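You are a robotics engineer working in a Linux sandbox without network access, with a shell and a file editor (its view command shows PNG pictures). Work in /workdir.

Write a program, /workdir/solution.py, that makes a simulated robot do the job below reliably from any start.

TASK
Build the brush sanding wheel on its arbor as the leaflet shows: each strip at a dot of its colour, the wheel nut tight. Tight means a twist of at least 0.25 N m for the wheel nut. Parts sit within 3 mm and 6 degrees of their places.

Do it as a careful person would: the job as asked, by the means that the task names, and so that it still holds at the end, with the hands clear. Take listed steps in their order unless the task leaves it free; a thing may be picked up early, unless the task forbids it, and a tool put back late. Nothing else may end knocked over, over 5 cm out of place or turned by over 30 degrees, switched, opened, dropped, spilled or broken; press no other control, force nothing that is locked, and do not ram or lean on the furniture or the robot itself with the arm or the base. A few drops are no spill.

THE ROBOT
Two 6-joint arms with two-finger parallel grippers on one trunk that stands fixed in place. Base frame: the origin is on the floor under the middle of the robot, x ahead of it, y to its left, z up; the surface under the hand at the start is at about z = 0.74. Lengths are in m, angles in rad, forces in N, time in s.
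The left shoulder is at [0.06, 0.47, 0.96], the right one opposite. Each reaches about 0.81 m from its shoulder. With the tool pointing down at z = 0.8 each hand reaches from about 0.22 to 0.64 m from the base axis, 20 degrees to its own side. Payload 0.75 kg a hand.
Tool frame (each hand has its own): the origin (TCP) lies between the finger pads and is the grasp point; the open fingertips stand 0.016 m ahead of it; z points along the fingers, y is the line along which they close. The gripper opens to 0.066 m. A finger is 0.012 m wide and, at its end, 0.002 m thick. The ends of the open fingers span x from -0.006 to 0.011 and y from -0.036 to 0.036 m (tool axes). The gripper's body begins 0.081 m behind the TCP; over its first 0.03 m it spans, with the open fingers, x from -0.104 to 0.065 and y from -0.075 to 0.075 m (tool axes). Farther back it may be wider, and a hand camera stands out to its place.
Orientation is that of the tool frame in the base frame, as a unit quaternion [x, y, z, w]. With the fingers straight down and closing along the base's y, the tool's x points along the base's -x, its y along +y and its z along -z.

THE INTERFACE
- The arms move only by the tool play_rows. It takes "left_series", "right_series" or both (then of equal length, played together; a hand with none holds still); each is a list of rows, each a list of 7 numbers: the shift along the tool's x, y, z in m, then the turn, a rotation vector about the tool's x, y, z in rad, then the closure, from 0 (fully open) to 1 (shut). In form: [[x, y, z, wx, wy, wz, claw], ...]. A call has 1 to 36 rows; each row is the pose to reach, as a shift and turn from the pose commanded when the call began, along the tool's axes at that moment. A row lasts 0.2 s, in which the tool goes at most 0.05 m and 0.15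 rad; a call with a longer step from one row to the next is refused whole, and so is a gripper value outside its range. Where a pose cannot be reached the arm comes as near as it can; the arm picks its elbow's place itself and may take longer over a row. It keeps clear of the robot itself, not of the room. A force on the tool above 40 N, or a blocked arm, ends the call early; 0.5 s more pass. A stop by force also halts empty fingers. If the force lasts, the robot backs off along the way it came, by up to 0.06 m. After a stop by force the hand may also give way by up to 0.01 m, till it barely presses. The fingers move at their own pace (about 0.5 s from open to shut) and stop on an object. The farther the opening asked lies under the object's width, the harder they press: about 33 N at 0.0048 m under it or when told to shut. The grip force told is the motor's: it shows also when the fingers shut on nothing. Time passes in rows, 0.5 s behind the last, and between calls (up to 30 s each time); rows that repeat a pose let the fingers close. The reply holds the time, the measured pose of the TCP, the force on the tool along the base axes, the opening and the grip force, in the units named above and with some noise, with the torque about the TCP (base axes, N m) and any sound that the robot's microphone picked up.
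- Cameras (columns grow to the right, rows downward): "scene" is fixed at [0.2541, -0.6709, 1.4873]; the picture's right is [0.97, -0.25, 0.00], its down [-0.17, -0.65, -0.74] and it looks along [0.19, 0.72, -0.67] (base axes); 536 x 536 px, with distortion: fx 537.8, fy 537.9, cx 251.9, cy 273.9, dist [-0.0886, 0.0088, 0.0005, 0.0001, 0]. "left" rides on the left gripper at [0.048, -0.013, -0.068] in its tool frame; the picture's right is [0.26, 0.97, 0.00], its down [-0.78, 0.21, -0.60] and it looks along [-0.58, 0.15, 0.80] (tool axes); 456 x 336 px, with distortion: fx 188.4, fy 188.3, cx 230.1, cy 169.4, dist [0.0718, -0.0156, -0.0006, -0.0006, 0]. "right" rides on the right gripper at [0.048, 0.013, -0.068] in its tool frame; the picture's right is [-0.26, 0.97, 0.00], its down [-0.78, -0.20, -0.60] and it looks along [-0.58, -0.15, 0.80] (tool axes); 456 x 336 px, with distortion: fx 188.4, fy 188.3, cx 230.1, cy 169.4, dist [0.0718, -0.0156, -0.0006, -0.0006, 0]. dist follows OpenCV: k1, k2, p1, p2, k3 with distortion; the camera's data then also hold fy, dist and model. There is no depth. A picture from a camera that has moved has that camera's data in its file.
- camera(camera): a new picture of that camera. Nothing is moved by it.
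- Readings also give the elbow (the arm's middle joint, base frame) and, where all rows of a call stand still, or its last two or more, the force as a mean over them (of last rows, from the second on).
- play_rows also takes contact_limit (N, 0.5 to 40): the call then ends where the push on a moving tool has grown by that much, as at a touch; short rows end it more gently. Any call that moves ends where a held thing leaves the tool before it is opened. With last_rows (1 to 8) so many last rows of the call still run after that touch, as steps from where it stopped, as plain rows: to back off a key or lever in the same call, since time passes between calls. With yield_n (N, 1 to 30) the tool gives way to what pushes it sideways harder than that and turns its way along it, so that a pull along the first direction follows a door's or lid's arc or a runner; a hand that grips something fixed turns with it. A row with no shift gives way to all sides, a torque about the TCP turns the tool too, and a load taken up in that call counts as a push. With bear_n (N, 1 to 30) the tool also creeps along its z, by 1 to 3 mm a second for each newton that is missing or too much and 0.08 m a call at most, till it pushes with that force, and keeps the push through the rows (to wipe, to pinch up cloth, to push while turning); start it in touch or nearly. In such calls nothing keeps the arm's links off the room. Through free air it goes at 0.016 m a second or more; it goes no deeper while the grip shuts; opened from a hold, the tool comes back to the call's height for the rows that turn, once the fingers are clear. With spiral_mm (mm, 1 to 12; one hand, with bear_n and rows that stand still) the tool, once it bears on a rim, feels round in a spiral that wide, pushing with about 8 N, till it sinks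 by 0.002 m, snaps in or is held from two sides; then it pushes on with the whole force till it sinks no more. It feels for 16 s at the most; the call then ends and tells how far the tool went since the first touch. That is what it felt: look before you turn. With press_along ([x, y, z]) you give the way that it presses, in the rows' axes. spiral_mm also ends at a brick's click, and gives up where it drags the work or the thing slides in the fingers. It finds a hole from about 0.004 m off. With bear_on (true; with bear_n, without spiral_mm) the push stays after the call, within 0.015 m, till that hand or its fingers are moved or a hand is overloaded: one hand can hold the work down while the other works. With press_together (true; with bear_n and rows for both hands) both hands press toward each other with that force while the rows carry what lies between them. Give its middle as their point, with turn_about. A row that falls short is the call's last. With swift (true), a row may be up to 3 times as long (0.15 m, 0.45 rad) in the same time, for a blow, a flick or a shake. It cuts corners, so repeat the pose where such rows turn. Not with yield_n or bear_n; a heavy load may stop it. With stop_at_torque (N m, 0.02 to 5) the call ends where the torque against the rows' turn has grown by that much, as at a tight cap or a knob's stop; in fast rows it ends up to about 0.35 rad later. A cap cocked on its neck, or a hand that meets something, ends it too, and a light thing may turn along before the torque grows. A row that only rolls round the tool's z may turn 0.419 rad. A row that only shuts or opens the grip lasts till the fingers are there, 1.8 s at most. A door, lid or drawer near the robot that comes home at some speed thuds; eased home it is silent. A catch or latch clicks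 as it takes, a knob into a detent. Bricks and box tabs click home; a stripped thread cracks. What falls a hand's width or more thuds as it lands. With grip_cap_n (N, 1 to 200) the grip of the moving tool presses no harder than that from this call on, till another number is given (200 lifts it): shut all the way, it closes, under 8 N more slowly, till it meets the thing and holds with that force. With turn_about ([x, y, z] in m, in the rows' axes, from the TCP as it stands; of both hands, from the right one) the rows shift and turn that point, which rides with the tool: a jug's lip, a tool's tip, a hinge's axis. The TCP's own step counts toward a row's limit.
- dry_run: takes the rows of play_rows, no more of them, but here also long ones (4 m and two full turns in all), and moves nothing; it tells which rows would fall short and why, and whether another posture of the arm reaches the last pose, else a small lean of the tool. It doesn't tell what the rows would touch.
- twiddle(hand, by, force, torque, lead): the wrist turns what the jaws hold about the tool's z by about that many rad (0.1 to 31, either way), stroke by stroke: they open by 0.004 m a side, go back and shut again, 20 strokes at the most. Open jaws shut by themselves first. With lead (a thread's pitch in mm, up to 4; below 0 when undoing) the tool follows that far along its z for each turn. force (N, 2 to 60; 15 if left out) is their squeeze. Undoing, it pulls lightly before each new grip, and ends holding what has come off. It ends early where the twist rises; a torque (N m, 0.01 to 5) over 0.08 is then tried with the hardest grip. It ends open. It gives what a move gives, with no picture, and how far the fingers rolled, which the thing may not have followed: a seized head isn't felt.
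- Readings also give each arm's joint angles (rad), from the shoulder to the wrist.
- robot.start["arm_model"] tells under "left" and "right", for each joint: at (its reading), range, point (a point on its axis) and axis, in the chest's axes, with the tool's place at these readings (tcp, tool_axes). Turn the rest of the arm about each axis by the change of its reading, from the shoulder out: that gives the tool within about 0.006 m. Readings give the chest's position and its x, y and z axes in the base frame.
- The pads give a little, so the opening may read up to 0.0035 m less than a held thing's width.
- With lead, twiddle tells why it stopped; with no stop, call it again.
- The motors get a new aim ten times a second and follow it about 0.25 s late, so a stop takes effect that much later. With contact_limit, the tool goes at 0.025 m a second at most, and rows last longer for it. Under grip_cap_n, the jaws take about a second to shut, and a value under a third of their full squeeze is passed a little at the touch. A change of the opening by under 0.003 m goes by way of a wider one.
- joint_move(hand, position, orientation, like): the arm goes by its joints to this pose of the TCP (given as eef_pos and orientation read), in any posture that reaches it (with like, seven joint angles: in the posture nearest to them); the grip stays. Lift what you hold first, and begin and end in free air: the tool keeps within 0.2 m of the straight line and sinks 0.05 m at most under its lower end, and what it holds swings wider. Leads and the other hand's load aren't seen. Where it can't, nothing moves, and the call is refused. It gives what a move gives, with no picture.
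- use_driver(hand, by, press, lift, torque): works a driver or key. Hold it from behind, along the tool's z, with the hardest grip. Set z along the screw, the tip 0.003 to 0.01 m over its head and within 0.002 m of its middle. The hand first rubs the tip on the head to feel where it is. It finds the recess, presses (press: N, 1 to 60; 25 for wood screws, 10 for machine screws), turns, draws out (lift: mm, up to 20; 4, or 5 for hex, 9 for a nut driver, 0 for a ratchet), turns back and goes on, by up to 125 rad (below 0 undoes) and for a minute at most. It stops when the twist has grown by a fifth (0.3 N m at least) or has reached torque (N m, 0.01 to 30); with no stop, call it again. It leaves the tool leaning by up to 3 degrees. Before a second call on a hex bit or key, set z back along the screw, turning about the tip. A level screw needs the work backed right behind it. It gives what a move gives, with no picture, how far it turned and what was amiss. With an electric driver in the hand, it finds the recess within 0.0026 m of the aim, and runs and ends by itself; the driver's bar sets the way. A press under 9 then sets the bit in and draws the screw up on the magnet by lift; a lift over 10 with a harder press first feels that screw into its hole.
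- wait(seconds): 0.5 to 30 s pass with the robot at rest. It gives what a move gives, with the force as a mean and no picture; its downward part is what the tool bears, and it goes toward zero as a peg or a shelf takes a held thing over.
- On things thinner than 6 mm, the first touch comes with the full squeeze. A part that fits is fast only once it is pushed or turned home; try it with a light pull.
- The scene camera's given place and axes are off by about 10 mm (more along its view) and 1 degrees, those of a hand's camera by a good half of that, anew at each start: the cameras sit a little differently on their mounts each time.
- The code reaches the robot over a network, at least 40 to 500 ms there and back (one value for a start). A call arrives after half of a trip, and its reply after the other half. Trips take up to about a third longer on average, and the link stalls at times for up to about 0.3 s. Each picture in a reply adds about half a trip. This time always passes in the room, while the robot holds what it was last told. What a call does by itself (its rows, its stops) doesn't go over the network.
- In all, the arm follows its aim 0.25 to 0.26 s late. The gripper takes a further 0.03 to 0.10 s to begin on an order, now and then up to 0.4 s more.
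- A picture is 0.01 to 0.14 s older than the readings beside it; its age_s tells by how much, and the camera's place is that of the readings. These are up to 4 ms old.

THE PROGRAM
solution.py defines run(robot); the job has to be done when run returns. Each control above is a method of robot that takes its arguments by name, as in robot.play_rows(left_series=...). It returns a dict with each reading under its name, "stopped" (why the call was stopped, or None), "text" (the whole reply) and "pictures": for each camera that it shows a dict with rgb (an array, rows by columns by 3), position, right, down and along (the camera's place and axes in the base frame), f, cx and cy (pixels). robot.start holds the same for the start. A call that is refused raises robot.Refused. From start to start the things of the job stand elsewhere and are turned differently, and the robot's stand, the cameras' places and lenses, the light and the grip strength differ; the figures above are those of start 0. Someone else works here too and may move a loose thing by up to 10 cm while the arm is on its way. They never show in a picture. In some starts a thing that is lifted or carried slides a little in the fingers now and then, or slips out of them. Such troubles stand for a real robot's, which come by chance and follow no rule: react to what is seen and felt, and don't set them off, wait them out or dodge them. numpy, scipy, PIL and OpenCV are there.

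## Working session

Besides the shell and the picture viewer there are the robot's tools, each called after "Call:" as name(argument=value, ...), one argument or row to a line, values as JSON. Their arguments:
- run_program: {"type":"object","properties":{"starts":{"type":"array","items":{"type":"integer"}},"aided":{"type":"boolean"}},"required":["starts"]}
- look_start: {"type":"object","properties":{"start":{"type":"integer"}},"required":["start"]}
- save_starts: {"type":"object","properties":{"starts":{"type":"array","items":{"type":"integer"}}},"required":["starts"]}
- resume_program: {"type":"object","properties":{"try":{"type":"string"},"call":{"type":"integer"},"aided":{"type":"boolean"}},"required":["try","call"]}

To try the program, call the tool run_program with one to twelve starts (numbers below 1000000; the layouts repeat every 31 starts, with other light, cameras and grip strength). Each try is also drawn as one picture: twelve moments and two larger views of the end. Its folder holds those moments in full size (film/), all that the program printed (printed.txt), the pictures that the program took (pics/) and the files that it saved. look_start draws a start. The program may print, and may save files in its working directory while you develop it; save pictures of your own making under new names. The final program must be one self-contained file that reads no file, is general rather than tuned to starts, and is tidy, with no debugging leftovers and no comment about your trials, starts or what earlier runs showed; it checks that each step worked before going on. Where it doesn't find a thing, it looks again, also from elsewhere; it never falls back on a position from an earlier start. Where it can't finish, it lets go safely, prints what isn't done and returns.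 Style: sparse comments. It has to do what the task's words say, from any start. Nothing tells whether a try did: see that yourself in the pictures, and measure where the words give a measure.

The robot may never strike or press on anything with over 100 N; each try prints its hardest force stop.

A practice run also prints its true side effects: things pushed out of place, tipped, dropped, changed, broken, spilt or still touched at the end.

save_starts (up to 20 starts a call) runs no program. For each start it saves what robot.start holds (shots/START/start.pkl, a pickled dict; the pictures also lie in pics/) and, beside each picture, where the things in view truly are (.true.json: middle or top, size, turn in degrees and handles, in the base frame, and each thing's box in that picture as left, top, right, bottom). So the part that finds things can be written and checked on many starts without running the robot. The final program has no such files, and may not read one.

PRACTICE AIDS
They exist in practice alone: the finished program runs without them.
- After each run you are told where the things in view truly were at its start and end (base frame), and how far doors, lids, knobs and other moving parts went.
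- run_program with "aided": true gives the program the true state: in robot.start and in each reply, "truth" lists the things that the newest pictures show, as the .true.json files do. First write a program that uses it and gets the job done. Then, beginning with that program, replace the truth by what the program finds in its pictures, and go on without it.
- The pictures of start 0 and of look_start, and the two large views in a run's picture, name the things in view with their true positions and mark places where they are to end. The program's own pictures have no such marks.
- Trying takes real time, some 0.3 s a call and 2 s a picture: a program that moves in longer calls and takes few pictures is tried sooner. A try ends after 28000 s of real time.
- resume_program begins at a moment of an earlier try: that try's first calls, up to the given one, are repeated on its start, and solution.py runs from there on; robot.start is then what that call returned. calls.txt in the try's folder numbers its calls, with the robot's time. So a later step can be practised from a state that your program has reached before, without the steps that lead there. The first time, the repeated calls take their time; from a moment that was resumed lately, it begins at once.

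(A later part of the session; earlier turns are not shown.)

View /workdir/v/a.png

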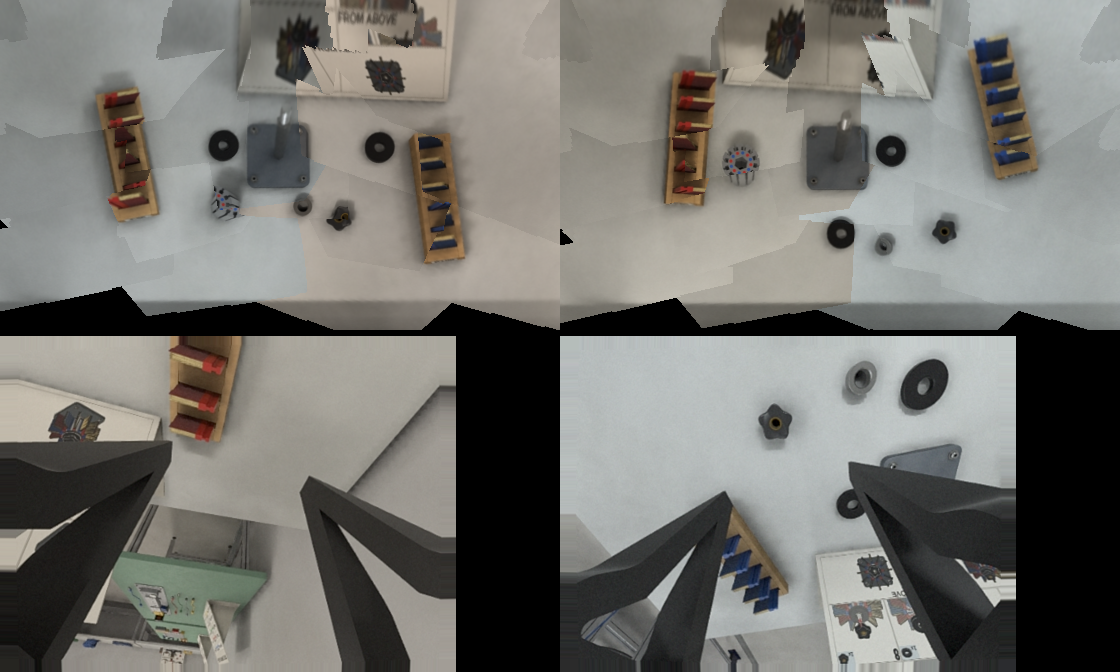

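```bash
cd /workdir && ls -la . src exp runs | head -100 && wc -l src/*.py exp/*.py *.py
```

```text
.:
total 160
drwxr-xr-x 10 agent agent  4096 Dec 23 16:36 .
drwxr-xr-x 22 root  root   4096 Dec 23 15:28 ..
drwxr-xr-x  2 agent agent  4096 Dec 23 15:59 __pycache__
-rw-r--r--  1 agent agent   314 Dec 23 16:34 build.py
-rw-r--r--  1 agent agent  1129 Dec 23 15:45 common.py
-rw-r--r--  1 agent agent  3906 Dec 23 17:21 dev.py
drwxr-xr-x  2 agent agent  4096 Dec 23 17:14 exp
-rw-r--r--  1 agent agent  1829 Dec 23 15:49 kin.py
-rw-r--r--  1 agent agent   841 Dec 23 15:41 lay.py
-rw-r--r--  1 agent agent  1968 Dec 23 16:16 meas1.py
-rw-r--r--  1 agent agent  1757 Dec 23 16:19 meas2.py
-rw-r--r--  1 agent agent  2511 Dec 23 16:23 meas3.py
-rw-r--r--  1 agent agent  2574 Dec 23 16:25 meas4.py
-rw-r--r--  1 agent agent  1837 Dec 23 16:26 meas5.py
-rw-r--r--  1 agent agent  1302 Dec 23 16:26 meas6.py
-rw-r--r--  1 agent agent  1593 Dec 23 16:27 meas7.py
-rw-r--r--  1 agent agent  1931 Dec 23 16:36 meas8.py
-rw-r--r--  1 agent agent  2366 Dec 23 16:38 mock.py
-rw-r--r--  1 agent agent  3538 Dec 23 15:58 mot0.py
drwxr-xr-x  2 agent agent  4096 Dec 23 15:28 pics
-rw-r--r--  1 agent agent  1025 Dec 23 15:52 plot.py
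drwxr-xr-x 18 agent agent  4096 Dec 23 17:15 runs
-rw-r--r--  1 agent agent   811 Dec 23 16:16 sh.py
-rw-r--r--  1 agent agent   344 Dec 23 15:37 sheet.py
drwxr-xr-x 33 agent agent  4096 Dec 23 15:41 shots
-rw-r--r--  1 agent agent   593 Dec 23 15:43 show.py
-rw-r--r--  1 agent agent 40637 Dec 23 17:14 solution.py
drwxr-xr-x  2 agent agent  4096 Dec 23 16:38 src
drwxr-xr-x  3 agent agent  4096 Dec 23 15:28 start0
-rw-r--r--  1 agent agent   240 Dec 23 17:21 t.py
drwxr-xr-x  2 agent agent  4096 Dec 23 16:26 v

exp:
total 28
drwxr-xr-x  2 agent agent 4096 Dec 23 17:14 .
drwxr-xr-x 10 agent agent 4096 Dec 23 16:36 ..
-rw-r--r--  1 agent agent 4233 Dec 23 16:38 e1.py
-rw-r--r--  1 agent agent 2041 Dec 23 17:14 e2.py
-rw-r--r--  1 agent agent  869 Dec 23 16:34 rec.py
-rw-r--r--  1 agent agent  131 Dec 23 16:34 tail.py

runs:
total 72
drwxr-xr-x 18 agent agent 4096 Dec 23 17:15 .
drwxr-xr-x 10 agent agent 4096 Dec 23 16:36 ..
drwxr-xr-x  3 agent agent 4096 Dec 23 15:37 002_start1
drwxr-xr-x  4 agent agent 4096 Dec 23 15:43 004_start0
drwxr-xr-x  4 agent agent 4096 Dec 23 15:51 005_start0
drwxr-xr-x  4 agent agent 4096 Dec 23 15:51 005_start1
drwxr-xr-x  4 agent agent 4096 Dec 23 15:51 005_start2
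drwxr-xr-x  4 agent agent 4096 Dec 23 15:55 006_start0
drwxr-xr-x  4 agent agent 4096 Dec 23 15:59 007_start0
drwxr-xr-x  4 agent agent 4096 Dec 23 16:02 008_start14
drwxr-xr-x  4 agent agent 4096 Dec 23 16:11 009_start14
drwxr-xr-x  4 agent agent 4096 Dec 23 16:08 009_start22
drwxr-xr-x  4 agent agent 4096 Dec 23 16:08 009_start9
drwxr-xr-x  4 agent agent 4096 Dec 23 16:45 010_start0
drwxr-xr-x  4 agent agent 4096 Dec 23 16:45 010_start12
drwxr-xr-x  4 agent agent 4096 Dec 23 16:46 010_start14
drwxr-xr-x  4 agent agent 4096 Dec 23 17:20 011_start14
drwxr-xr-x  4 agent agent 4096 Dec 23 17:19 011_start3

src:
total 56
drwxr-xr-x  2 agent agent  4096 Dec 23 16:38 .
drwxr-xr-x 10 agent agent  4096 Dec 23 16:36 ..
-rw-r--r--  1 agent agent  2138 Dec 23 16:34 a_geom.py
-rw-r--r--  1 agent agent 10901 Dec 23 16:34 b_edges.py
-rw-r--r--  1 agent agent  2416 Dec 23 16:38 c_models.py
-rw-r--r--  1 agent agent 10174 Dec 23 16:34 d_arm.py
-rw-r--r--  1 agent agent  4478 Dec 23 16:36 e_find.py
-rw-r--r--  1 agent agent  7477 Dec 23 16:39 f_cell.py
   103 src/a_geom.py
   230 src/b_edges.py
    54 src/c_models.py
   213 src/d_arm.py
    85 src/e_find.py
   139 src/f_cell.py
    53 exp/e1.py
    29 exp/e2.py
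    15 exp/rec.py
     5 exp/tail.py
     5 build.py
    20 common.py
    68 dev.py
    34 kin.py
    16 lay.py
    29 meas1.py
    25 meas2.py
    46 meas3.py
    43 meas4.py
    32 meas5.py
    18 meas6.py
    28 meas7.py
    30 meas8.py
    38 mock.py
    69 mot0.py
    17 plot.py
    18 sh.py
     8 sheet.py
    16 show.py
   885 solution.py
     7 t.py
  2378 total
```

```bash
cd /workdir && cat src/a_geom.py src/b_edges.py src/c_models.py
```

```text
"""Builds the brush sanding wheel: collar, flange, hub, coarse strips, fine strips, flange, nut."""
import itertools

import cv2
import numpy as np
from scipy.optimize import least_squares
from scipy.spatial import ConvexHull
from scipy.spatial.transform import Rotation

MM = 0.001
DEG = np.pi / 180
TABLE = 0.74
UP = np.array([0.0, 0.0, 1.0])
cv2.setNumThreads(1)


class Failed(Exception):
    """A step that cannot be finished."""


# ---------------------------------------------------------------- frames

def rot_x(a):
    c, s = np.cos(a), np.sin(a)
    return np.array([[1.0, 0, 0], [0, c, -s], [0, s, c]])


def rot_y(a):
    c, s = np.cos(a), np.sin(a)
    return np.array([[c, 0, s], [0, 1.0, 0], [-s, 0, c]])


def rot_z(a):
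    c, s = np.cos(a), np.sin(a)
    return np.array([[c, -s, 0], [s, c, 0], [0, 0, 1.0]])


def pose(R=None, p=(0, 0, 0)):
    T = np.eye(4)
    if R is not None:
        T[:3, :3] = R
    T[:3, 3] = p
    return T


def shift(x=0.0, y=0.0, z=0.0):
    return pose(None, (x, y, z))


def turn(a):
    return pose(rot_z(a))


def inv(T):
    return pose(T[:3, :3].T, -T[:3, :3].T @ T[:3, 3])


def apply(T, P):
    return np.asarray(P) @ T[:3, :3].T + T[:3, 3]


def to_pose(v):
    return pose(cv2.Rodrigues(np.array(v[3:6], float))[0], v[:3])


def to_vec(T):
    return np.r_[T[:3, 3], Rotation.from_matrix(T[:3, :3]).as_rotvec()]


def gap(A, B):
    v = to_vec(inv(A) @ B)
    return np.linalg.norm(v[:3]), np.linalg.norm(v[3:])


def blend(A, B, t):
    return A @ to_pose(to_vec(inv(A) @ B) * t)


def wrap(a, period=2 * np.pi):
    return (a + period / 2) % period - period / 2


def unit(v):
    return v / np.maximum(np.linalg.norm(v, axis=-1, keepdims=True), 1e-12)


def heading(a):
    return np.array([np.cos(a), np.sin(a), 0.0])


def yaw_of(T):
    return np.arctan2(T[1, 0] - T[0, 1], T[0, 0] + T[1, 1])


def tilt_of(T):
    return np.arccos(np.clip(T[2, 2], -1, 1))


def leaning(toward, lean, roll=0.0):
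    """Tool axes with the wrist leaning to the given bearing; at roll 0 the camera is on the low side."""
    return rot_z(toward + np.pi) @ rot_y(np.pi - lean) @ rot_z(roll)


# ---------------------------------------------------------------- pictures and edge fitting

class View:
    """An undistorted picture with its gradients."""

    def __init__(self, picture):
        self.f = np.array([picture["f"], picture.get("fy", picture["f"])], float)
        self.c = np.array([picture["cx"], picture["cy"]], float)
        K = np.array([[self.f[0], 0, self.c[0]], [0, self.f[1], self.c[1]], [0, 0, 1]])
        raw = np.asarray(picture["rgb"], np.float32)
        h, w = raw.shape[:2]
        dist = np.array(picture.get("dist", np.zeros(5)), float)
        mx, my = cv2.initUndistortRectifyMap(K, dist, None, K, (w, h), cv2.CV_32FC1)
        self.rgb = cv2.remap(raw, mx, my, cv2.INTER_CUBIC, borderMode=cv2.BORDER_REPLICATE).clip(0, 255)
        self.valid = ((mx > 2) & (mx < w - 3) & (my > 2) & (my < h - 3)).astype(np.float32)
        self.soft = cv2.GaussianBlur(self.rgb, (0, 0), 0.6)
        self.gx = cv2.Scharr(self.soft, -1, 1, 0, scale=1 / 32)
        self.gy = cv2.Scharr(self.soft, -1, 0, 1, scale=1 / 32)
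        axes = np.array([picture["right"], picture["down"], picture["along"]], float).T
        self.given = pose(Rotation.from_matrix(axes).as_matrix(), picture["position"])
        self.T = self.given
        self.blockers = []

    def project(self, P):
        return P[..., :2] / np.maximum(P[..., 2:], 1e-3) * self.f + self.c

    def pixel(self, P):
        return self.project(apply(inv(self.T), P))

    def on_plane(self, uv, z):
        n = (np.asarray(uv, float) - self.c) / self.f
        d = np.concatenate([n, np.ones_like(n[..., :1])], -1) @ self.T[:3, :3].T
        return self.T[:3, 3] + d * ((z - self.T[2, 3]) / np.minimum(d[..., 2:], -1e-6))

    @staticmethod
    def sample(image, uv):
        uv = np.asarray(uv, np.float32)
        if uv.size == 0:
            return np.zeros(uv.shape[:-1] + image.shape[2:], np.float32)
        grid = uv if uv.ndim == 3 else uv[None]
        out = cv2.remap(image, grid[..., 0], grid[..., 1], cv2.INTER_LINEAR)
        return out if uv.ndim == 3 else out[0]

    def sees(self, P):
        """Which points (camera frame) lie in the picture and behind no blocker."""
        ok = (P[:, 2] > 0.012) & (self.sample(self.valid, self.project(P)) > 0.99)
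        for T, solids in self.blockers:
            ok &= ~hidden(apply(inv(T), P), inv(T)[:3, 3], solids, 1.0 * MM)
        return ok

    def free(self):
        """Mask of the pixels that no blocker covers."""
        h, w = self.valid.shape
        v, u = np.mgrid[1:h:3, 1:w:3]
        rays = np.c_[(np.c_[u.ravel(), v.ravel()] - self.c) / self.f, np.ones(u.size)]
        mask = cv2.erode(self.sees(rays * 0.3).reshape(u.shape).astype(np.float32), np.ones((3, 3)))
        return cv2.resize(mask, (w, h), interpolation=cv2.INTER_NEAREST)


def hull(points):
    return np.unique(ConvexHull(points).equations.round(7), axis=0)


def hidden(P, eye, solids, margin=-0.25 * MM):
    out = np.zeros(len(P), bool)
    for planes in solids:
        at_point = P @ planes[:, :3].T + planes[:, 3] - margin
        slope = planes[:, :3] @ eye + planes[:, 3] - margin - at_point
        t = -at_point / np.where(np.abs(slope) < 1e-12, 1e-12, slope)
        enter = np.where(slope < 0, t, 0).max(1).clip(0, None)
        leave = np.where(slope >= 0, t, 1).min(1).clip(None, 1)
        out |= enter < leave
    return out


def circle(r, n=48, start=0.0):
    a = start + np.arange(n) * 2 * np.pi / n
    return r * np.c_[np.cos(a), np.sin(a)]


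def rectangle(x0, x1, y0, y1):
    return np.array([[x0, y0], [x1, y0], [x1, y1], [x0, y1]], float)


class Shape:
    """Points along a thing's edges, and convex solids that hide them. Built in mm, kept in m."""

    def __init__(self, spacing):
        self.spacing = spacing
        self.rows = np.zeros((0, 15))
        self.solids = []

    def edge(self, a, b, n1, n2, smooth=False, dark=0, weight=1.0):
        """dark: 1 where the thing is darker than what lies behind its outline."""
        a, b = np.array(a, float), np.array(b, float)
        length = np.linalg.norm(b - a)
        n = max(1, int(round(length / self.spacing - 0.01)))
        P = a + (b - a) * ((np.arange(n) + 0.5) / n)[:, None]
        rest = np.r_[(b - a) / length, n1, n2, smooth, dark, weight]
        self.rows = np.r_[self.rows, np.c_[P * MM, np.tile(rest, (n, 1))]]

    def solid(self, outline, z0, z1):
        self.solids.append(hull(np.r_[np.c_[outline, np.full(len(outline), z0)],
                                      np.c_[outline, np.full(len(outline), z1)]] * MM))

    def prism(self, outline, z0, z1, parts="tbs", solid=True, **style):
        """Edges of an upright prism: t(op), b(ottom), s(ides). A clockwise outline is a hole."""
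        ahead = np.roll(outline, -1, 0)
        side = unit(np.c_[(ahead - outline)[:, ::-1] * [1, -1], np.zeros(len(outline))])
        for i, (a, b) in enumerate(zip(outline, ahead)):
            if "t" in parts:
                self.edge([*a, z1], [*b, z1], side[i], UP, **style)
            if "b" in parts:
                self.edge([*a, z0], [*b, z0], side[i], -UP, **style)
            if "s" in parts:
                self.edge([*a, z0], [*a, z1], side[i - 1], side[i], smooth=side[i - 1] @ side[i] > 0.85, **style)
        if solid:
            self.solid(outline, z0, z1)
        return self

    def join(self, other, T=None):
        T = np.eye(4) if T is None else T
        rows = other.rows.copy()
        rows[:, :3] = apply(T, rows[:, :3])
        for k in (3, 6, 9):
            rows[:, k:k + 3] = rows[:, k:k + 3] @ T[:3, :3].T
        self.rows = np.r_[self.rows, rows]
        self.solids = self.solids + [planes @ inv(T) for planes in other.solids]
        return self

    def visible(self, view, T):
        """Index, pixel, outward normal and darkness of the edge points seen with the thing at T (camera frame)."""
        eye = inv(T)[:3, 3]
        r = self.rows
        to_eye = eye - r[:, :3]
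        a, b = (to_eye * r[:, 6:9]).sum(1) > 0, (to_eye * r[:, 9:12]).sum(1) > 0
        k = np.flatnonzero(np.where(r[:, 12] > 0, a ^ b, a | b))
        k = k[view.sees(apply(T, r[k, :3]))]
        k = k[~hidden(r[k, :3], eye, self.solids)]
        uv = view.project(apply(T, r[k, :3]))
        along = unit(view.project(apply(T, r[k, :3] + 1e-4 * r[k, 3:6])) - uv)
        normal = along[:, ::-1] * [1, -1]
        out = view.project(apply(T, r[k, :3] + 1e-4 * (r[k, 6:9] + r[k, 9:12]))) - uv
        normal *= np.where((out * normal).sum(1) < 0, -1, 1)[:, None]
        return k, uv, normal, r[k, 13] * (a ^ b)[k]


def contrast(view, uv, normal, dark):
    """Edge strength across the normals at pixels uv (points by places by 2): raw, and relative to the brightness."""
    gx, gy = view.sample(view.gx, uv), view.sample(view.gy, uv)
    nx, ny = normal[:, 0, None, None].astype(np.float32), normal[:, 1, None, None].astype(np.float32)
    across, along = gx * nx + gy * ny, gy * nx - gx * ny
    raw = np.sqrt((across ** 2).sum(2))
    clean = np.maximum(raw - np.sqrt((along ** 2).sum(2)), 0) * (across.sum(2) * dark[:, None] >= 0)
    return raw, clean / (view.sample(view.soft, uv).sum(2) / 3 + 40) * view.sample(view.valid, uv)


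def match_edges(view, uv, normal, dark, reach):
    """Offset along each normal to the nearest clear edge, and how clear it is (0 to 1)."""
    s = np.arange(-reach - 0.5, reach + 0.51, 0.5)
    raw, clear = contrast(view, uv[:, None] + s[:, None] * normal[:, None], normal, dark)
    peak = (raw[:, 1:-1] >= raw[:, :-2]) & (raw[:, 1:-1] > raw[:, 2:])
    clear = np.clip((clear[:, 1:-1] - 0.012) / 0.1, 0, None) * peak
    j = (np.sqrt(np.minimum(clear, 2)) * np.exp(-(s[1:-1] / reach) ** 2)).argmax(1)
    i = np.arange(len(uv))
    a, b, c = raw[i, j], raw[i, j + 1], raw[i, j + 2]
    fine = np.clip(0.5 * (a - c) / np.minimum(a - 2 * b + c, -1e-6), -0.5, 0.5)
    return s[j + 1] + 0.5 * fine, np.minimum(clear[i, j], 1)


def pixel_jacobian(view, T, P, normal):
    C = apply(T, P)
    nf = normal * view.f / C[:, 2:]
    a = np.c_[nf, -(nf * C[:, :2]).sum(1) / C[:, 2]] @ T[:3, :3]
    return np.c_[a, np.cross(P, a)]


class Fit:
    """A thing's pose in the camera frame, with its information matrix and the share of its edges found."""

    def __init__(self, T, info=None, score=0.0, count=0):
        self.T, self.info, self.score, self.count = T, info, score, count


def fit_edges(view, shape, T, prior, sigma, reaches=(5, 3, 2, 1.5, 1.5), marks=None):
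    """Refines T. prior and sigma (6 numbers, thing's axes, or an information matrix) hold it; marks are points with pixels."""
    sigma = np.asarray(sigma, float)
    held = sigma if sigma.ndim == 2 else np.diag(sigma ** -2)
    result = Fit(T, np.zeros((6, 6)))
    for reach in reaches:
        k, uv, normal, dark = shape.visible(view, T)
        if len(k) < 6:
            return result
        offset, clear = match_edges(view, uv, normal, dark, reach)
        P, goal = shape.rows[k, :3], (uv * normal).sum(1) + offset
        weight = clear * shape.rows[k, 14] / max(0.8, 0.4 * reach) ** 2
        limit = np.full(len(k), max(1.1, 1.1 * reach - 0.6))
        if marks is not None and len(marks[0]):
            n = len(marks[0])
            P = np.r_[P, marks[0], marks[0]]
            normal = np.r_[normal, np.tile([1.0, 0], (n, 1)), np.tile([0, 1.0], (n, 1))]
            goal = np.r_[goal, marks[1][:, 0], marks[1][:, 1]]
            weight, limit = np.r_[weight, np.full(2 * n, 25.0)], np.r_[limit, np.full(2 * n, reach + 0.5)]
        for _ in range(3):
            error = goal - (view.project(apply(T, P)) * normal).sum(1)
            w = weight * np.clip(1 - (error / limit) ** 2, 0, None) ** 2
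            J = pixel_jacobian(view, T, P, normal)
            info = (J.T * w) @ J
            T = T @ to_pose(np.linalg.solve(info + held, J.T @ (w * error) + held @ to_vec(inv(T) @ prior)))
        good = (np.abs(error[:len(k)]) < 0.9) * np.minimum(3 * clear, 1)
        result = Fit(T, info, np.average(good, weights=shape.rows[k, 14]), len(k))
    return result


def slide(view, shape, T, radius, step=1.5, most=120):
    """The best shift of the thing across the line of sight within radius pixels: its score and pose."""
    k, uv, normal, dark = shape.visible(view, T)
    if len(k) < 10:
        return 0.0, T
    pick = np.linspace(0, len(k) - 1, min(most, len(k))).astype(int)
    s = np.arange(-int(radius / step), int(radius / step) + 1) * step
    moves = np.array([(a, b) for a in s for b in s if np.hypot(a, b) <= radius + 1e-6])
    clear = contrast(view, uv[pick, None] + moves, normal[pick], dark[pick])[1]
    score = np.average(np.minimum(clear / 0.1, 1), axis=0, weights=shape.rows[k[pick], 14])
    score = score * (1 - 0.15 * (moves ** 2).sum(1) / max(radius, 1) ** 2)
    j = score.argmax()
    depth = apply(T, shape.rows[k, :3])[:, 2].mean()
    return score[j], shift(*(moves[j] / view.f * depth)) @ T


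# ---------------------------------------------------------------- shapes

def finger_shape(opening):
    """Outline of both fingers as the hand camera sees them; the frame is centred on the fingertips' width."""
    s = Shape(1.5)
    facing = np.array([50.0, 0, -50])
    for side in (-1, 1):
        m, o = np.array([1, side, 1]), np.array([0, side * opening / MM / 2, 0])
        for a, b, out, weight in (([4.1, -0.07, 16], [-4.1, -0.07, 16], [0, 0, 1], 3),
                                  ([-5.5, 0, 14], [-23.7, 5.1, -35], [-1, -1, 0], 1),
                                  ([5.2, 2.96, 14], [11.2, 15.78, -16], [1, 1, 0], 1)):
            s.edge(a * m + o, b * m + o, out * m + facing, out * m - facing, dark=1, weight=weight)
        blade = [[4.8, 0, 16], [-4.8, 0, 16], [4.8, 2.1, 16], [-4.8, 2.1, 16],
                 [-27.5, 6.1, -45], [24, 6.1, -45], [17, 28.2, -45], [-17, 28.2, -45]]
        root = [[x, y, z] for x in (-28, 27) for y, z in ((5, -30), (45, -30), (8, -70), (50, -70))]
        s.solids += [hull((np.array(part) * m + o) * MM) for part in (blade, root)]
    return s


def rounded_square(half, radius, n=5):
    return np.concatenate([circle(radius, 4 * n, k * np.pi / 2)[:n + 1] + circle((half - radius) * 2 ** 0.5, 4, np.pi / 4)[k]
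                           for k in range(4)])


def ring_shape(radius, bore, height, dark=0):
    s = Shape(4).prism(circle(radius, 40), 0, height, dark=dark)
    return s.prism(circle(bore, 20)[::-1], 0, height, "t", solid=False)


PLATE_TOP, HEX_TOP, STUD_TOP = 12.4 * MM, 104.2 * MM, 124.2 * MM


def plate_shape():
    s = Shape(4).prism(rounded_square(60, 12.5), 0, PLATE_TOP / MM)
    s.prism(circle(17 / 3 ** 0.5, 6), PLATE_TOP / MM, HEX_TOP / MM, "ts")
    return s.prism(circle(5, 16), HEX_TOP / MM, STUD_TOP / MM, "ts")


PLATE = plate_shape()


def strip_shape():
    """Origin under the bead, x toward the brush."""
    bead, neck, holder = rectangle(-2.1, 2.1, -2.85, 2.85), rectangle(2.1, 7.5, -1.35, 1.35), rectangle(7.5, 16.5, -3.55, 3.55)
    profile = np.array([bead[0], bead[1], neck[0], neck[1], *holder, neck[2], neck[3], bead[2], bead[3]])
    s = Shape(2).prism(profile, 4, 60, "ts", solid=False).prism(holder, 0, 60, "b")
    s.prism(bead * 0.9, 0, 4, "b")
    s.solid(bead, 4, 60)
    s.solid(neck, 0, 60)
    s.spacing = 3
    return s.prism(rectangle(16.5, 52.5, -2.6, 2.6), 1, 59.4, weight=0.6)


STRIP = strip_shape()
```

```bash
cd /workdir && cat src/d_arm.py
```

```text
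# ---------------------------------------------------------------- arms

UPPER_ARM, FOREARM, HAND, ELBOW_BEND = 0.30585, 0.3, 0.1997, 0.1963
JOINT_LOW = np.array([-2.95, -1.7, ELBOW_BEND + 0.3, -2.6, 0.25, -2.95])
JOINT_HIGH = np.array([2.95, 1.15, 2.9, 2.6, 2.1, 2.95])
PADS = shift(0.0045, 0, 0.001)
OPEN = 0.066
TIP = 16 * MM


def hand_points(opening):
    """Points on the fingers and the gripper's body, and the room that each needs."""
    back = np.array([0, 6, 12, 19, 27, 36, 46, 58, 70, 84.0])
    faces = ((0.1 * back, np.minimum(4.8 + 0.37 * back, 28)),
             (np.minimum(2.1 + 0.43 * back, 42), np.minimum(4.8 + 0.2 * back, 28)))
    fingers = np.concatenate([np.c_[a * half, side * (opening / MM / 2 + y), 16 - back]
                              for y, half in faces for a in (-1, 0, 1) for side in (-1, 1)])
    body = np.array([(x, y, z) for x in (-108, -85, -65, -45, -22, 0, 22, 42, 61) for y in np.linspace(-75, 75, 9)
                     for z in (-81, -125) if abs(y) < 40 or -70 < x < 50], float)
    return np.r_[fingers, body] * MM, np.r_[0.02 * (16 - fingers[:, 2]), np.full(len(body), 5.0)] * MM


class Arm:
    """One arm, steered in true tool poses: joint offsets and the camera's mount are measured, friction is fed forward."""

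    def __init__(self, robot, side):
        self.robot, self.side = robot, side
        self.sign = -1 if side == "left" else 1
        self.shoulder = np.array([0.06, -0.47 * self.sign, 0.96])
        self.offsets = np.zeros(6)
        self.trim = np.zeros((3, 6))
        self.take(robot.start)
        self.command, self.closure = None, 0.0
        self.given_mount = inv(View(robot.start["pictures"][side]).given) @ self.read
        self.mount = self.given_mount @ PADS
        self.load = None

    def take(self, reply):
        side = self.side
        self.read = pose(Rotation.from_quat(reply[side + "_orientation"]).as_matrix(), reply[side + "_eef_pos"])
        self.angles = np.delete(np.array(reply[side + "_joint angles"], float), 2)
        self.width = reply[side + "_gripper_width"]
        self.reply = reply

    def forward(self, q):
        a, b = q[1] + ELBOW_BEND, q[1] + q[2]
        base = rot_z(self.sign * q[0])
        wrist = self.shoulder + base @ [UPPER_ARM * np.sin(a) + FOREARM * np.sin(b), 0,
                                        UPPER_ARM * np.cos(a) + FOREARM * np.cos(b)]
        R = base @ rot_y(b) @ rot_z(self.sign * q[3]) @ rot_y(q[4]) @ rot_z(self.sign * q[5])
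        return pose(R, wrist + HAND * R[:, 2]) @ PADS

    def inverse(self, T):
        """Joint angles for one pose or a stack of them; beyond reach the elbow comes out straight."""
        T = T @ inv(PADS)
        w = T[..., :3, 3] - HAND * T[..., :3, 2] - self.shoulder
        bend = np.arccos(np.clip(((w ** 2).sum(-1) - UPPER_ARM ** 2 - FOREARM ** 2) / (2 * UPPER_ARM * FOREARM), -1, 1))
        bearing = np.arctan2(w[..., 1], w[..., 0])
        a = np.arctan2(np.hypot(w[..., 0], w[..., 1]), w[..., 2]) - np.arctan2(FOREARM * np.sin(bend),
                                                                              UPPER_ARM + FOREARM * np.cos(bend))
        base = Rotation.from_euler("ZY", np.stack([bearing, a + bend], -1).reshape(-1, 2)).as_matrix()
        M = base.reshape(T.shape[:-2] + (3, 3)).swapaxes(-1, -2) @ T[..., :3, :3]
        return np.stack([self.sign * bearing, a - ELBOW_BEND, bend + ELBOW_BEND,
                         self.sign * np.arctan2(M[..., 1, 2], M[..., 0, 2]), np.arccos(np.clip(M[..., 2, 2], -1, 1)),
                         self.sign * np.arctan2(M[..., 2, 1], -M[..., 2, 0])], -1)

    def slack(self, T):
        """How far the joints stay from their limits at these poses (rad)."""
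        q = self.inverse(T)
        return np.minimum(q - JOINT_LOW, JOINT_HIGH - q).min(-1)

    @property
    def q(self):
        return self.inverse(self.read @ PADS) + self.offsets

    @property
    def T(self):
        return self.forward(self.q)

    def lag(self, q, way):
        """Where the joints come to rest beside their command after moving each way (-1, 0, 1)."""
        lever = np.linalg.norm((self.forward(q)[:3, 3] - self.shoulder)[:2]) / 0.57
        sag = np.array([0, 0.0195 * lever, 0.007, 0, 0.003, 0])
        friction = np.array([0.002, 0.0135 * lever, 0.007, 0.003, 0.003, 0.002])
        trim = np.where(way == 0, (self.trim[1] + self.trim[2]) / 2, self.trim[way.astype(int), np.arange(6)])
        return sag - friction * way + trim

    def order(self, q, way):
        return self.forward(q - self.offsets - self.lag(q, way)) @ inv(PADS)

    def jump(self, q):
        """A joint move; afterwards the commanded pose is known again."""
        way = np.sign(q - self.q)
        C = self.order(q, way)
        self.take(self.robot.joint_move(hand=self.side, position=C[:3, 3].tolist(),
                                        orientation=Rotation.from_matrix(C[:3, :3]).as_quat().tolist(),
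                                        like=np.insert(q - self.offsets, 2, 0).tolist()))
        self.command = C

    def play(self, orders, closures=None, **options):
        rows, last = [], self.command
        for C, closure in zip(orders, closures or [self.closure] * len(orders)):
            far, angle = gap(last, C)
            n = int(max(far / 0.048, angle / 0.145)) + 1
            rows += [(blend(last, C, k / n), closure) for k in range(1, n + 1)]
            last = C
        for i in range(0, len(rows), 36):
            series = [[*to_vec(inv(self.command) @ C).tolist(), float(c)] for C, c in rows[i:i + 36]]
            self.take(self.robot.play_rows(**{self.side + "_series": series}, **options))
            self.command, self.closure = rows[i:i + 36][-1]
            if self.reply["stopped"]:
                raise Stopped(self)

    def orders(self, path):
        out, last, way = [], self.q, np.zeros(6)
        for q in path:
            moved = np.abs(q - last) > 0.0012
            way, last = np.where(moved, np.sign(q - last), way), np.where(moved, q, last)
            out.append(self.order(q, way))
        return out

    def follow(self, path, opening=None):
        orders = self.orders(path)
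        self.play(orders, None if opening is None else [1 - opening / OPEN] * len(orders))

    def straight(self, A, B, step=0.03):
        far, angle = gap(A, B)
        n = int(max(far / step, angle / 0.11)) + 1
        return list(self.inverse(np.array([blend(A, B, k / n) for k in range(1, n + 1)])))

    def line(self, T, step=0.03):
        self.follow(self.straight(self.T, T, step))

    def nudge(self, T):
        """One fine move, ending with the command in the middle of the joints' friction so that nothing creeps."""
        goal, before = self.inverse(T), self.q
        lever = np.array([0.6, 0.6, 0.4, 0.15, 0.2, 0.08])
        way = np.sign(goal - before) * (np.abs(goal - before) * lever > 0.12 * MM)
        rest = np.zeros(6)
        path = self.straight(self.T, T, 0.006)[:-1]
        push = self.order(goal, way)
        self.play([self.order(q, way) for q in path] + [push, push, self.order(goal, rest)])
        miss = self.q - goal
        for j in np.flatnonzero(way):
            self.trim[int(way[j]), j] = np.clip(self.trim[int(way[j]), j] + 0.8 * np.clip(miss[j], -0.006, 0.006), -0.02, 0.02)

    def settle(self, T, tolerance=0.6 * MM, point=(0, 0, 0), tries=4):
        """Brings the point (tool frame) to where it lies at pose T; returns the miss."""
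        for k in range(tries + 1):
            miss = np.linalg.norm(apply(self.T, point) - apply(T, point))
            if k == tries or (miss < tolerance and gap(self.T, T)[1] < 0.015):
                return miss
            self.nudge(T)

    def grip(self, opening, **options):
        self.play([self.command], [1 - opening / OPEN], **options)
        return self.width

    def look(self):
        view = View(self.robot.camera(camera=self.side)["pictures"][self.side])
        view.arm, view.width = self, self.width
        view.q = self.inverse(view.given @ self.given_mount @ PADS)
        self.place(view)
        return view

    def place(self, view):
        view.tool = self.forward(view.q + self.offsets)
        view.T = view.tool @ inv(self.mount)
        view.blockers = [(self.mount, finger_shape(view.width).solids)]

    def aim(self, target, toward, lean, distance, above=0.35):
        """The tool pose that shows the target at this distance, so far above the picture's middle (rad)."""
        camera = inv(self.mount)
        ray = unit(rot_y(above) @ (camera[:3, 2] * [1, 0.6, 1]))
        R = leaning(toward, lean)
        return pose(R, np.asarray(target) - R @ (camera[:3, 3] + ray * distance))

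    def fit_mount(self, views):
        prior, held = self.given_mount @ PADS, np.diag(np.array([0.006] * 3 + [0.008] * 3) ** -2)
        best = Fit(prior)
        for view in views:
            view.blockers, shape = [], finger_shape(view.width)
            shape.solids = []
            if best.score > 0.9:
                continue

            def nearness(T):
                offset, clear = match_edges(view, *shape.visible(view, T)[1:], 8)
                return -(clear * np.exp(-(offset / 5) ** 2)).mean()

            starts = sorted((prior @ shift(*d) for d in itertools.product(np.arange(-15, 16, 5) * MM, repeat=3)), key=nearness)
            best = max([best] + [fit_edges(view, shape, T, prior, held, (12, 9, 6, 4, 3, 2, 1.5)) for T in starts[:6]],
                       key=lambda fit: fit.score)
        if best.score < 0.6:
            raise Failed(f"the {self.side} camera does not show its fingers")
        T = best.T
        for view in views:
            shape = finger_shape(view.width)
            shape.solids = []
            fit = fit_edges(view, shape, T, prior, held, (3, 2, 1.5, 1.5))
            if fit.score > 0.8:
                T, prior, held = fit.T, fit.T, held + fit.info / len(views)
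        self.mount = T
        for view in views:
            self.place(view)


class Stopped(Exception):
    """A move that ended early."""

    def __init__(self, arm):
        super().__init__(f"{arm.side} arm stopped: {arm.reply['stopped']}")
        self.arm = arm
```

```bash
cd /workdir && cat src/e_find.py src/f_cell.py
```

```text
# ---------------------------------------------------------------- finding things

def ground_map(view, z, centre, half, cell):
    """The picture laid on the plane at height z: colours, which cells are seen, and the cells' places."""
    xs = centre[0] + np.arange(-half[0], half[0], cell)
    ys = centre[1] + np.arange(-half[1], half[1], cell)
    P = np.stack([*np.meshgrid(xs, ys, indexing="ij"), np.full((len(xs), len(ys)), z)], -1)
    C = apply(inv(view.T), P)
    uv = view.project(C)
    seen = (C[..., 2] > 0.02) & (view.sample(view.free(), uv) > 0.99)
    seen &= (view.T[2, 3] - z) > 0.35 * np.linalg.norm(C, axis=-1)
    return view.sample(view.soft, uv), seen, P


def peaks(score, count, spread, floor):
    top = (score >= cv2.dilate(score, np.ones((spread, spread), np.uint8))) & (score > floor)
    index = np.argwhere(top)
    return [tuple(i) for i in index[np.argsort(-score[top])][:count]]


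def outline_places(view, loops, z, centre, half, cell, yaws=(0.0,), count=5):
    """Likely places (score, x, y, yaw) of a level outline at height z, given as closed loops in mm."""
    rgb, seen, P = ground_map(view, z, centre, half, cell)
    grey = cv2.GaussianBlur(np.log(rgb.mean(2) + 30), (0, 0), 0.8)
    g = cv2.Scharr(grey, -1, 0, 1, scale=1 / 32) + 1j * cv2.Scharr(grey, -1, 1, 0, scale=1 / 32)
    field = g ** 2 / np.maximum(np.abs(g), 0.04) / (np.abs(g) + 1e-6) * cv2.erode(seen.astype(np.uint8), np.ones((5, 5)))
    n = int(np.linalg.norm(np.concatenate(loops), axis=1).max() * MM / cell) + 3
    found = []
    for yaw in yaws:
        kernel, total = np.zeros((2 * n + 1, 2 * n + 1), complex), 0
        for loop in loops:
            points = (loop @ [1, 1j]) * np.exp(1j * yaw) * MM / cell
            for a, b in zip(points, np.roll(points, -1)):
                steps = int(2 * abs(b - a)) + 1
                p = a + (b - a) * (np.arange(steps) + 0.5) / steps
                np.add.at(kernel, (np.rint(p.real).astype(int) + n, np.rint(p.imag).astype(int) + n),
                          -(b - a) ** 2 / abs(b - a) / steps)
                total += abs(b - a)
        score = sum(cv2.filter2D(part(field).astype(np.float32), -1, part(kernel / total).astype(np.float32),
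                                 borderType=cv2.BORDER_CONSTANT) for part in (np.real, np.imag))
        found += [(score[i], *P[i][:2], yaw) for i in peaks(score, count, max(3, n // 2), 0.2)]
    return sorted(found, reverse=True)[:count]


def refine(view, shape, guess, sigma, radius=0.0, depths=(1.0,), marks=None):
    """Fits a shape near a guess (base frame), first sliding it by up to radius (m); the fit is in the camera frame."""
    prior = inv(view.T) @ guess
    reach = radius * view.f[0] / max(np.linalg.norm(prior[:3, 3]), 0.05)
    fits = []
    for depth in depths:
        T = pose(prior[:3, :3], prior[:3, 3] * depth)
        if radius:
            T = slide(view, shape, T, reach, max(1.0, reach / 14))[1]
        fits.append(fit_edges(view, shape, T, prior, sigma, (5, 4, 3, 2, 1.5, 1.5), marks))
    return max(fits, key=lambda fit: fit.score)


def adjoint(T):
    x, y, z = T[:3, 3]
    A = np.zeros((6, 6))
    A[:3, :3] = A[3:, 3:] = T[:3, :3]
    A[:3, 3:] = np.array([[0, -z, y], [z, 0, -x], [-y, x, 0]]) @ T[:3, :3]
    return A


def calibrate(arms, sightings, plate):
    """Joint offsets of both arms and the plate's pose, from (arm, joint readings, fit of the plate) triples."""
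    whiten = []
    for arm, _, fit in sightings:
        A = adjoint(inv(fit.T) @ arm.mount @ shift(z=-0.03))
        cover = 9 * np.linalg.inv(fit.info + np.eye(6)) + A @ np.diag([0.0008 ** 2] * 3 + [0.006 ** 2] * 3) @ A.T
        whiten.append(np.linalg.cholesky(np.linalg.inv(cover)).T)

    def residuals(x):
        offsets, T = dict(zip(arms, x[:12].reshape(2, 6))), pose(rot_z(x[15]), x[12:15])
        misses = [W @ to_vec(inv(fit.T) @ arm.mount @ inv(arm.forward(q + offsets[arm])) @ T)
                  for (arm, q, fit), W in zip(sightings, whiten)]
        return np.r_[np.ravel(misses), x[:12] / np.tile([0.02, 0.025, 0.035, 0.05, 0.05, 0.06], 2), (x[14] - TABLE) / 0.002]

    x = np.r_[arms[0].offsets, arms[1].offsets, plate[:3, 3], yaw_of(plate)]
    for loss in ("soft_l1", "cauchy"):
        x = least_squares(residuals, x, loss=loss, f_scale=2.0, x_scale=0.01).x
    arms[0].offsets, arms[1].offsets = x[:6], x[6:12]
    misses = np.linalg.norm(residuals(x)[:-13].reshape(-1, 6), axis=1)
    return pose(rot_z(x[15]), x[12:15]), misses
# ---------------------------------------------------------------- moving among things

class Block:
    """An obstacle: a rounded rectangle in its frame's xy plane, filled between two heights."""

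    def __init__(self, T, top, radius=0.0, half=(0.0, 0.0), bottom=-1.0):
        self.T, self.top, self.radius, self.half, self.bottom = T, top, radius, np.array(half), bottom

    def distance(self, P):
        L = apply(inv(self.T), P)
        beside = np.abs(L[..., :2]) - self.half
        side = np.linalg.norm(np.maximum(beside, 0), axis=-1) + np.minimum(beside.max(-1), 0) - self.radius
        over = np.maximum(L[..., 2] - self.top, self.bottom - L[..., 2])
        return np.where((side > 0) & (over > 0), np.hypot(side, over), np.maximum(side, over))


def room(points, margins, poses, blocks):
    """For each pose, the least distance of the points from the table and the blocks."""
    P = np.einsum("nij,kj->nki", poses[:, :3, :3], points) + poses[:, None, :3, 3]
    least = P[..., 2] - TABLE
    for block in blocks:
        near = block.distance(poses[:, :3, 3]) < 0.22
        if near.any():
            least[near] = np.minimum(least[near], block.distance(P[near]))
    return (least - margins).min(1)


def joint_path(waypoints):
    path = []
    for a, b in zip(waypoints, waypoints[1:]):
        n = int(np.linalg.norm((b - a) / [0.075, 0.075, 0.11, 0.13, 0.13, 0.14])) + 1
        if np.abs(b - a).max() > 1e-6:
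            path += [a + (b - a) * k / n for k in range(1, n + 1)]
    return path


class Cell:
    """Both arms and what stands on the table."""

    def __init__(self, robot):
        self.robot = robot
        self.arms = [Arm(robot, "left"), Arm(robot, "right")]
        self.fixed = [Block(shift(z=TABLE), 0.14, half=(2, 2)), Block(shift(0.92, 0, TABLE), 0.29, half=(0.28, 1))]
        self.things = []
        self.working = None

    def blocks(self, *ignored):
        return self.fixed + [b for thing in self.things if thing not in ignored and thing.T is not None for b in thing.blocks()]

    @staticmethod
    def rest_angles(arm):
        return arm.inverse(pose(leaning(np.pi, 0), (0.3, -0.52 * arm.sign, 1.0)))

    def begin(self):
        for arm in self.arms[::-1]:
            arm.jump(self.rest_angles(arm))

    def park(self):
        if self.working:
            self.travel(self.working, self.working.forward(self.rest_angles(self.working)))
            self.working = None

    def travel(self, arm, T, opening=None):
        """Takes the hand to T by its joints, over whatever is in the way."""
        if self.working is not arm:
            self.park()
            self.working = arm
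        points, margins = hand_points(max(arm.width, opening or 0))
        if arm.load:
            carried = apply(arm.load.held, arm.load.kind.points)
            points, margins = np.r_[points, carried], np.r_[margins, np.zeros(len(carried))]
        a, b, blocks, best = arm.q, arm.inverse(T), self.blocks(arm.load), None
        for first, second in sorted(itertools.product((0, 0.06, 0.14, 0.25, 0.4), repeat=2), key=sum):
            path = joint_path([a, a - [0, first, 0, 0, 0, 0], b - [0, second, 0, 0, 0, 0], b]) or [b]
            poses = np.array([arm.forward(q) for q in [a] + [q for p, r in zip([a] + path, path) for q in ((p + r) / 2, r)]])
            free = room(points, margins, poses, blocks)
            ends = [free[k] + 0.25 * np.linalg.norm(poses[:, :3, 3] - poses[k, :3, 3], axis=1) for k in (0, -1)]
            lack = (np.minimum(np.minimum(*ends) - 2 * MM, 0.025) - free).max()
            if best is None or lack < best[0] - 2 * MM:
                best = lack, path
            if lack <= 0:
                break
        arm.follow(best[1], opening)

    def viewpoint(self, target, distance, arms=None, bearing=None, slant=0.2):
        """An arm and a pose from which its camera sees the target, as nearly as can be from the bearing and slant."""
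        options = []
        for arm in arms or self.arms:
            home = np.arctan2(*(arm.shoulder - target)[1::-1])
            grid = list(itertools.product(home + np.arange(-80, 81, 16) * DEG, np.arange(-0.5, 1.15, 0.1)))
            poses = np.array([arm.aim(target, toward, lean, distance) for toward, lean in grid])
            towards, leans = np.array(grid).T
            free = room(*hand_points(OPEN), poses, self.blocks())
            cost = 2 * np.abs(leans + 0.28 - slant) + 0.5 * np.abs(wrap(towards - (home if bearing is None else bearing)))
            cost += 0.3 * (arm is not self.working) + 1000 * np.maximum(0.03 - free, 0) + 1000 * (arm.slack(poses) < 0.04)
            options.append((cost.min(), arm.side, arm, poses[cost.argmin()]))
        cost, _, arm, T = min(options)
        return (arm, T) if cost < 12 else (None, None)

    def look_at(self, target, distance, arms=None, bearing=None, slant=0.2):
        for more in (0, 0.04, 0.08, 0.14, 0.2):
            arm, T = self.viewpoint(np.asarray(target, float), distance + more, arms, bearing, slant)
            if arm:
                self.travel(arm, T, None if arm.load else OPEN)
                return arm.look()
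        raise Failed("no way to look at a place")

    def survey(self):
        """Looks over the table, finds the arbor's plate, and calibrates both arms on it."""
        views = []
        for arm in self.arms:
            for x, y in ((0.33, 0.42), (0.52, 0.42), (0.68, 0.36), (0.6, 0.2), (0.52, 0.04), (0.42, 0.22), (0.33, 0.06)):
                views.append(self.look_at((x, 0.03 - y * arm.sign, TABLE), 0.3, [arm], np.pi))
            arm.fit_mount([view for view in views if view.arm is arm])
        loose, outline = [0.03] * 3 + [0.08] * 3, [rounded_square(60, 12.5)]
        found = []
        for view in views:
            for _, x, y, yaw in outline_places(view, outline, TABLE + PLATE_TOP, (0.5, 0.03), (0.3, 0.4), 0.004, np.arange(-40, 45, 10) * DEG, 2):
                fit = refine(view, PLATE, shift(x, y, TABLE) @ turn(yaw), loose, 0.008, (0.96, 1, 1.04))
                found.append((fit.score * min(fit.count, 250), view.T @ fit.T))
        self.plate = max(found, key=lambda f: f[0])[1]
        self.plate = shift(*self.plate[:2, 3], TABLE) @ turn(wrap(yaw_of(self.plate), np.pi / 2))
        self.fixed = [Block(shift(z=TABLE), 0.075, half=(2, 2)), Block(self.plate, STUD_TOP + 0.01, 0.03), self.fixed[1]]
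        close = []
        for arm in self.arms[::-1]:
            home = np.arctan2(*(arm.shoulder - self.plate[:3, 3])[1::-1])
            for swing, slant in ((-1.1, 1.0), (-0.5, 0.5), (0.1, 1.0), (0.6, 0.5), (1.1, 1.0)):
                close.append(self.look_at(self.plate[:3, 3] + 0.03 * UP, 0.22, [arm], home + swing, slant))
        for radius, sigma in ((0.03, loose), (0.005, [0.01] * 3 + [0.02] * 3), (0.003, [0.01] * 3 + [0.02] * 3)):
            fits = [(view, refine(view, PLATE, self.plate, sigma, radius, (0.96, 1, 1.04))) for view in close + views]
            self.sightings = [(view.arm, view.q, fit) for view, fit in fits if fit.score > 0.6 and fit.count > 150]
            self.plate, misses = calibrate(self.arms, self.sightings, self.plate)
            for view in close + views:
                view.arm.place(view)
        for arm in self.arms:
            if sum(a is arm and miss < 3 for (a, _, _), miss in zip(self.sightings, misses)) < 3:
                raise Failed(f"the {arm.side} camera does not find the arbor's plate")
        self.misses = misses
        return close + views
```

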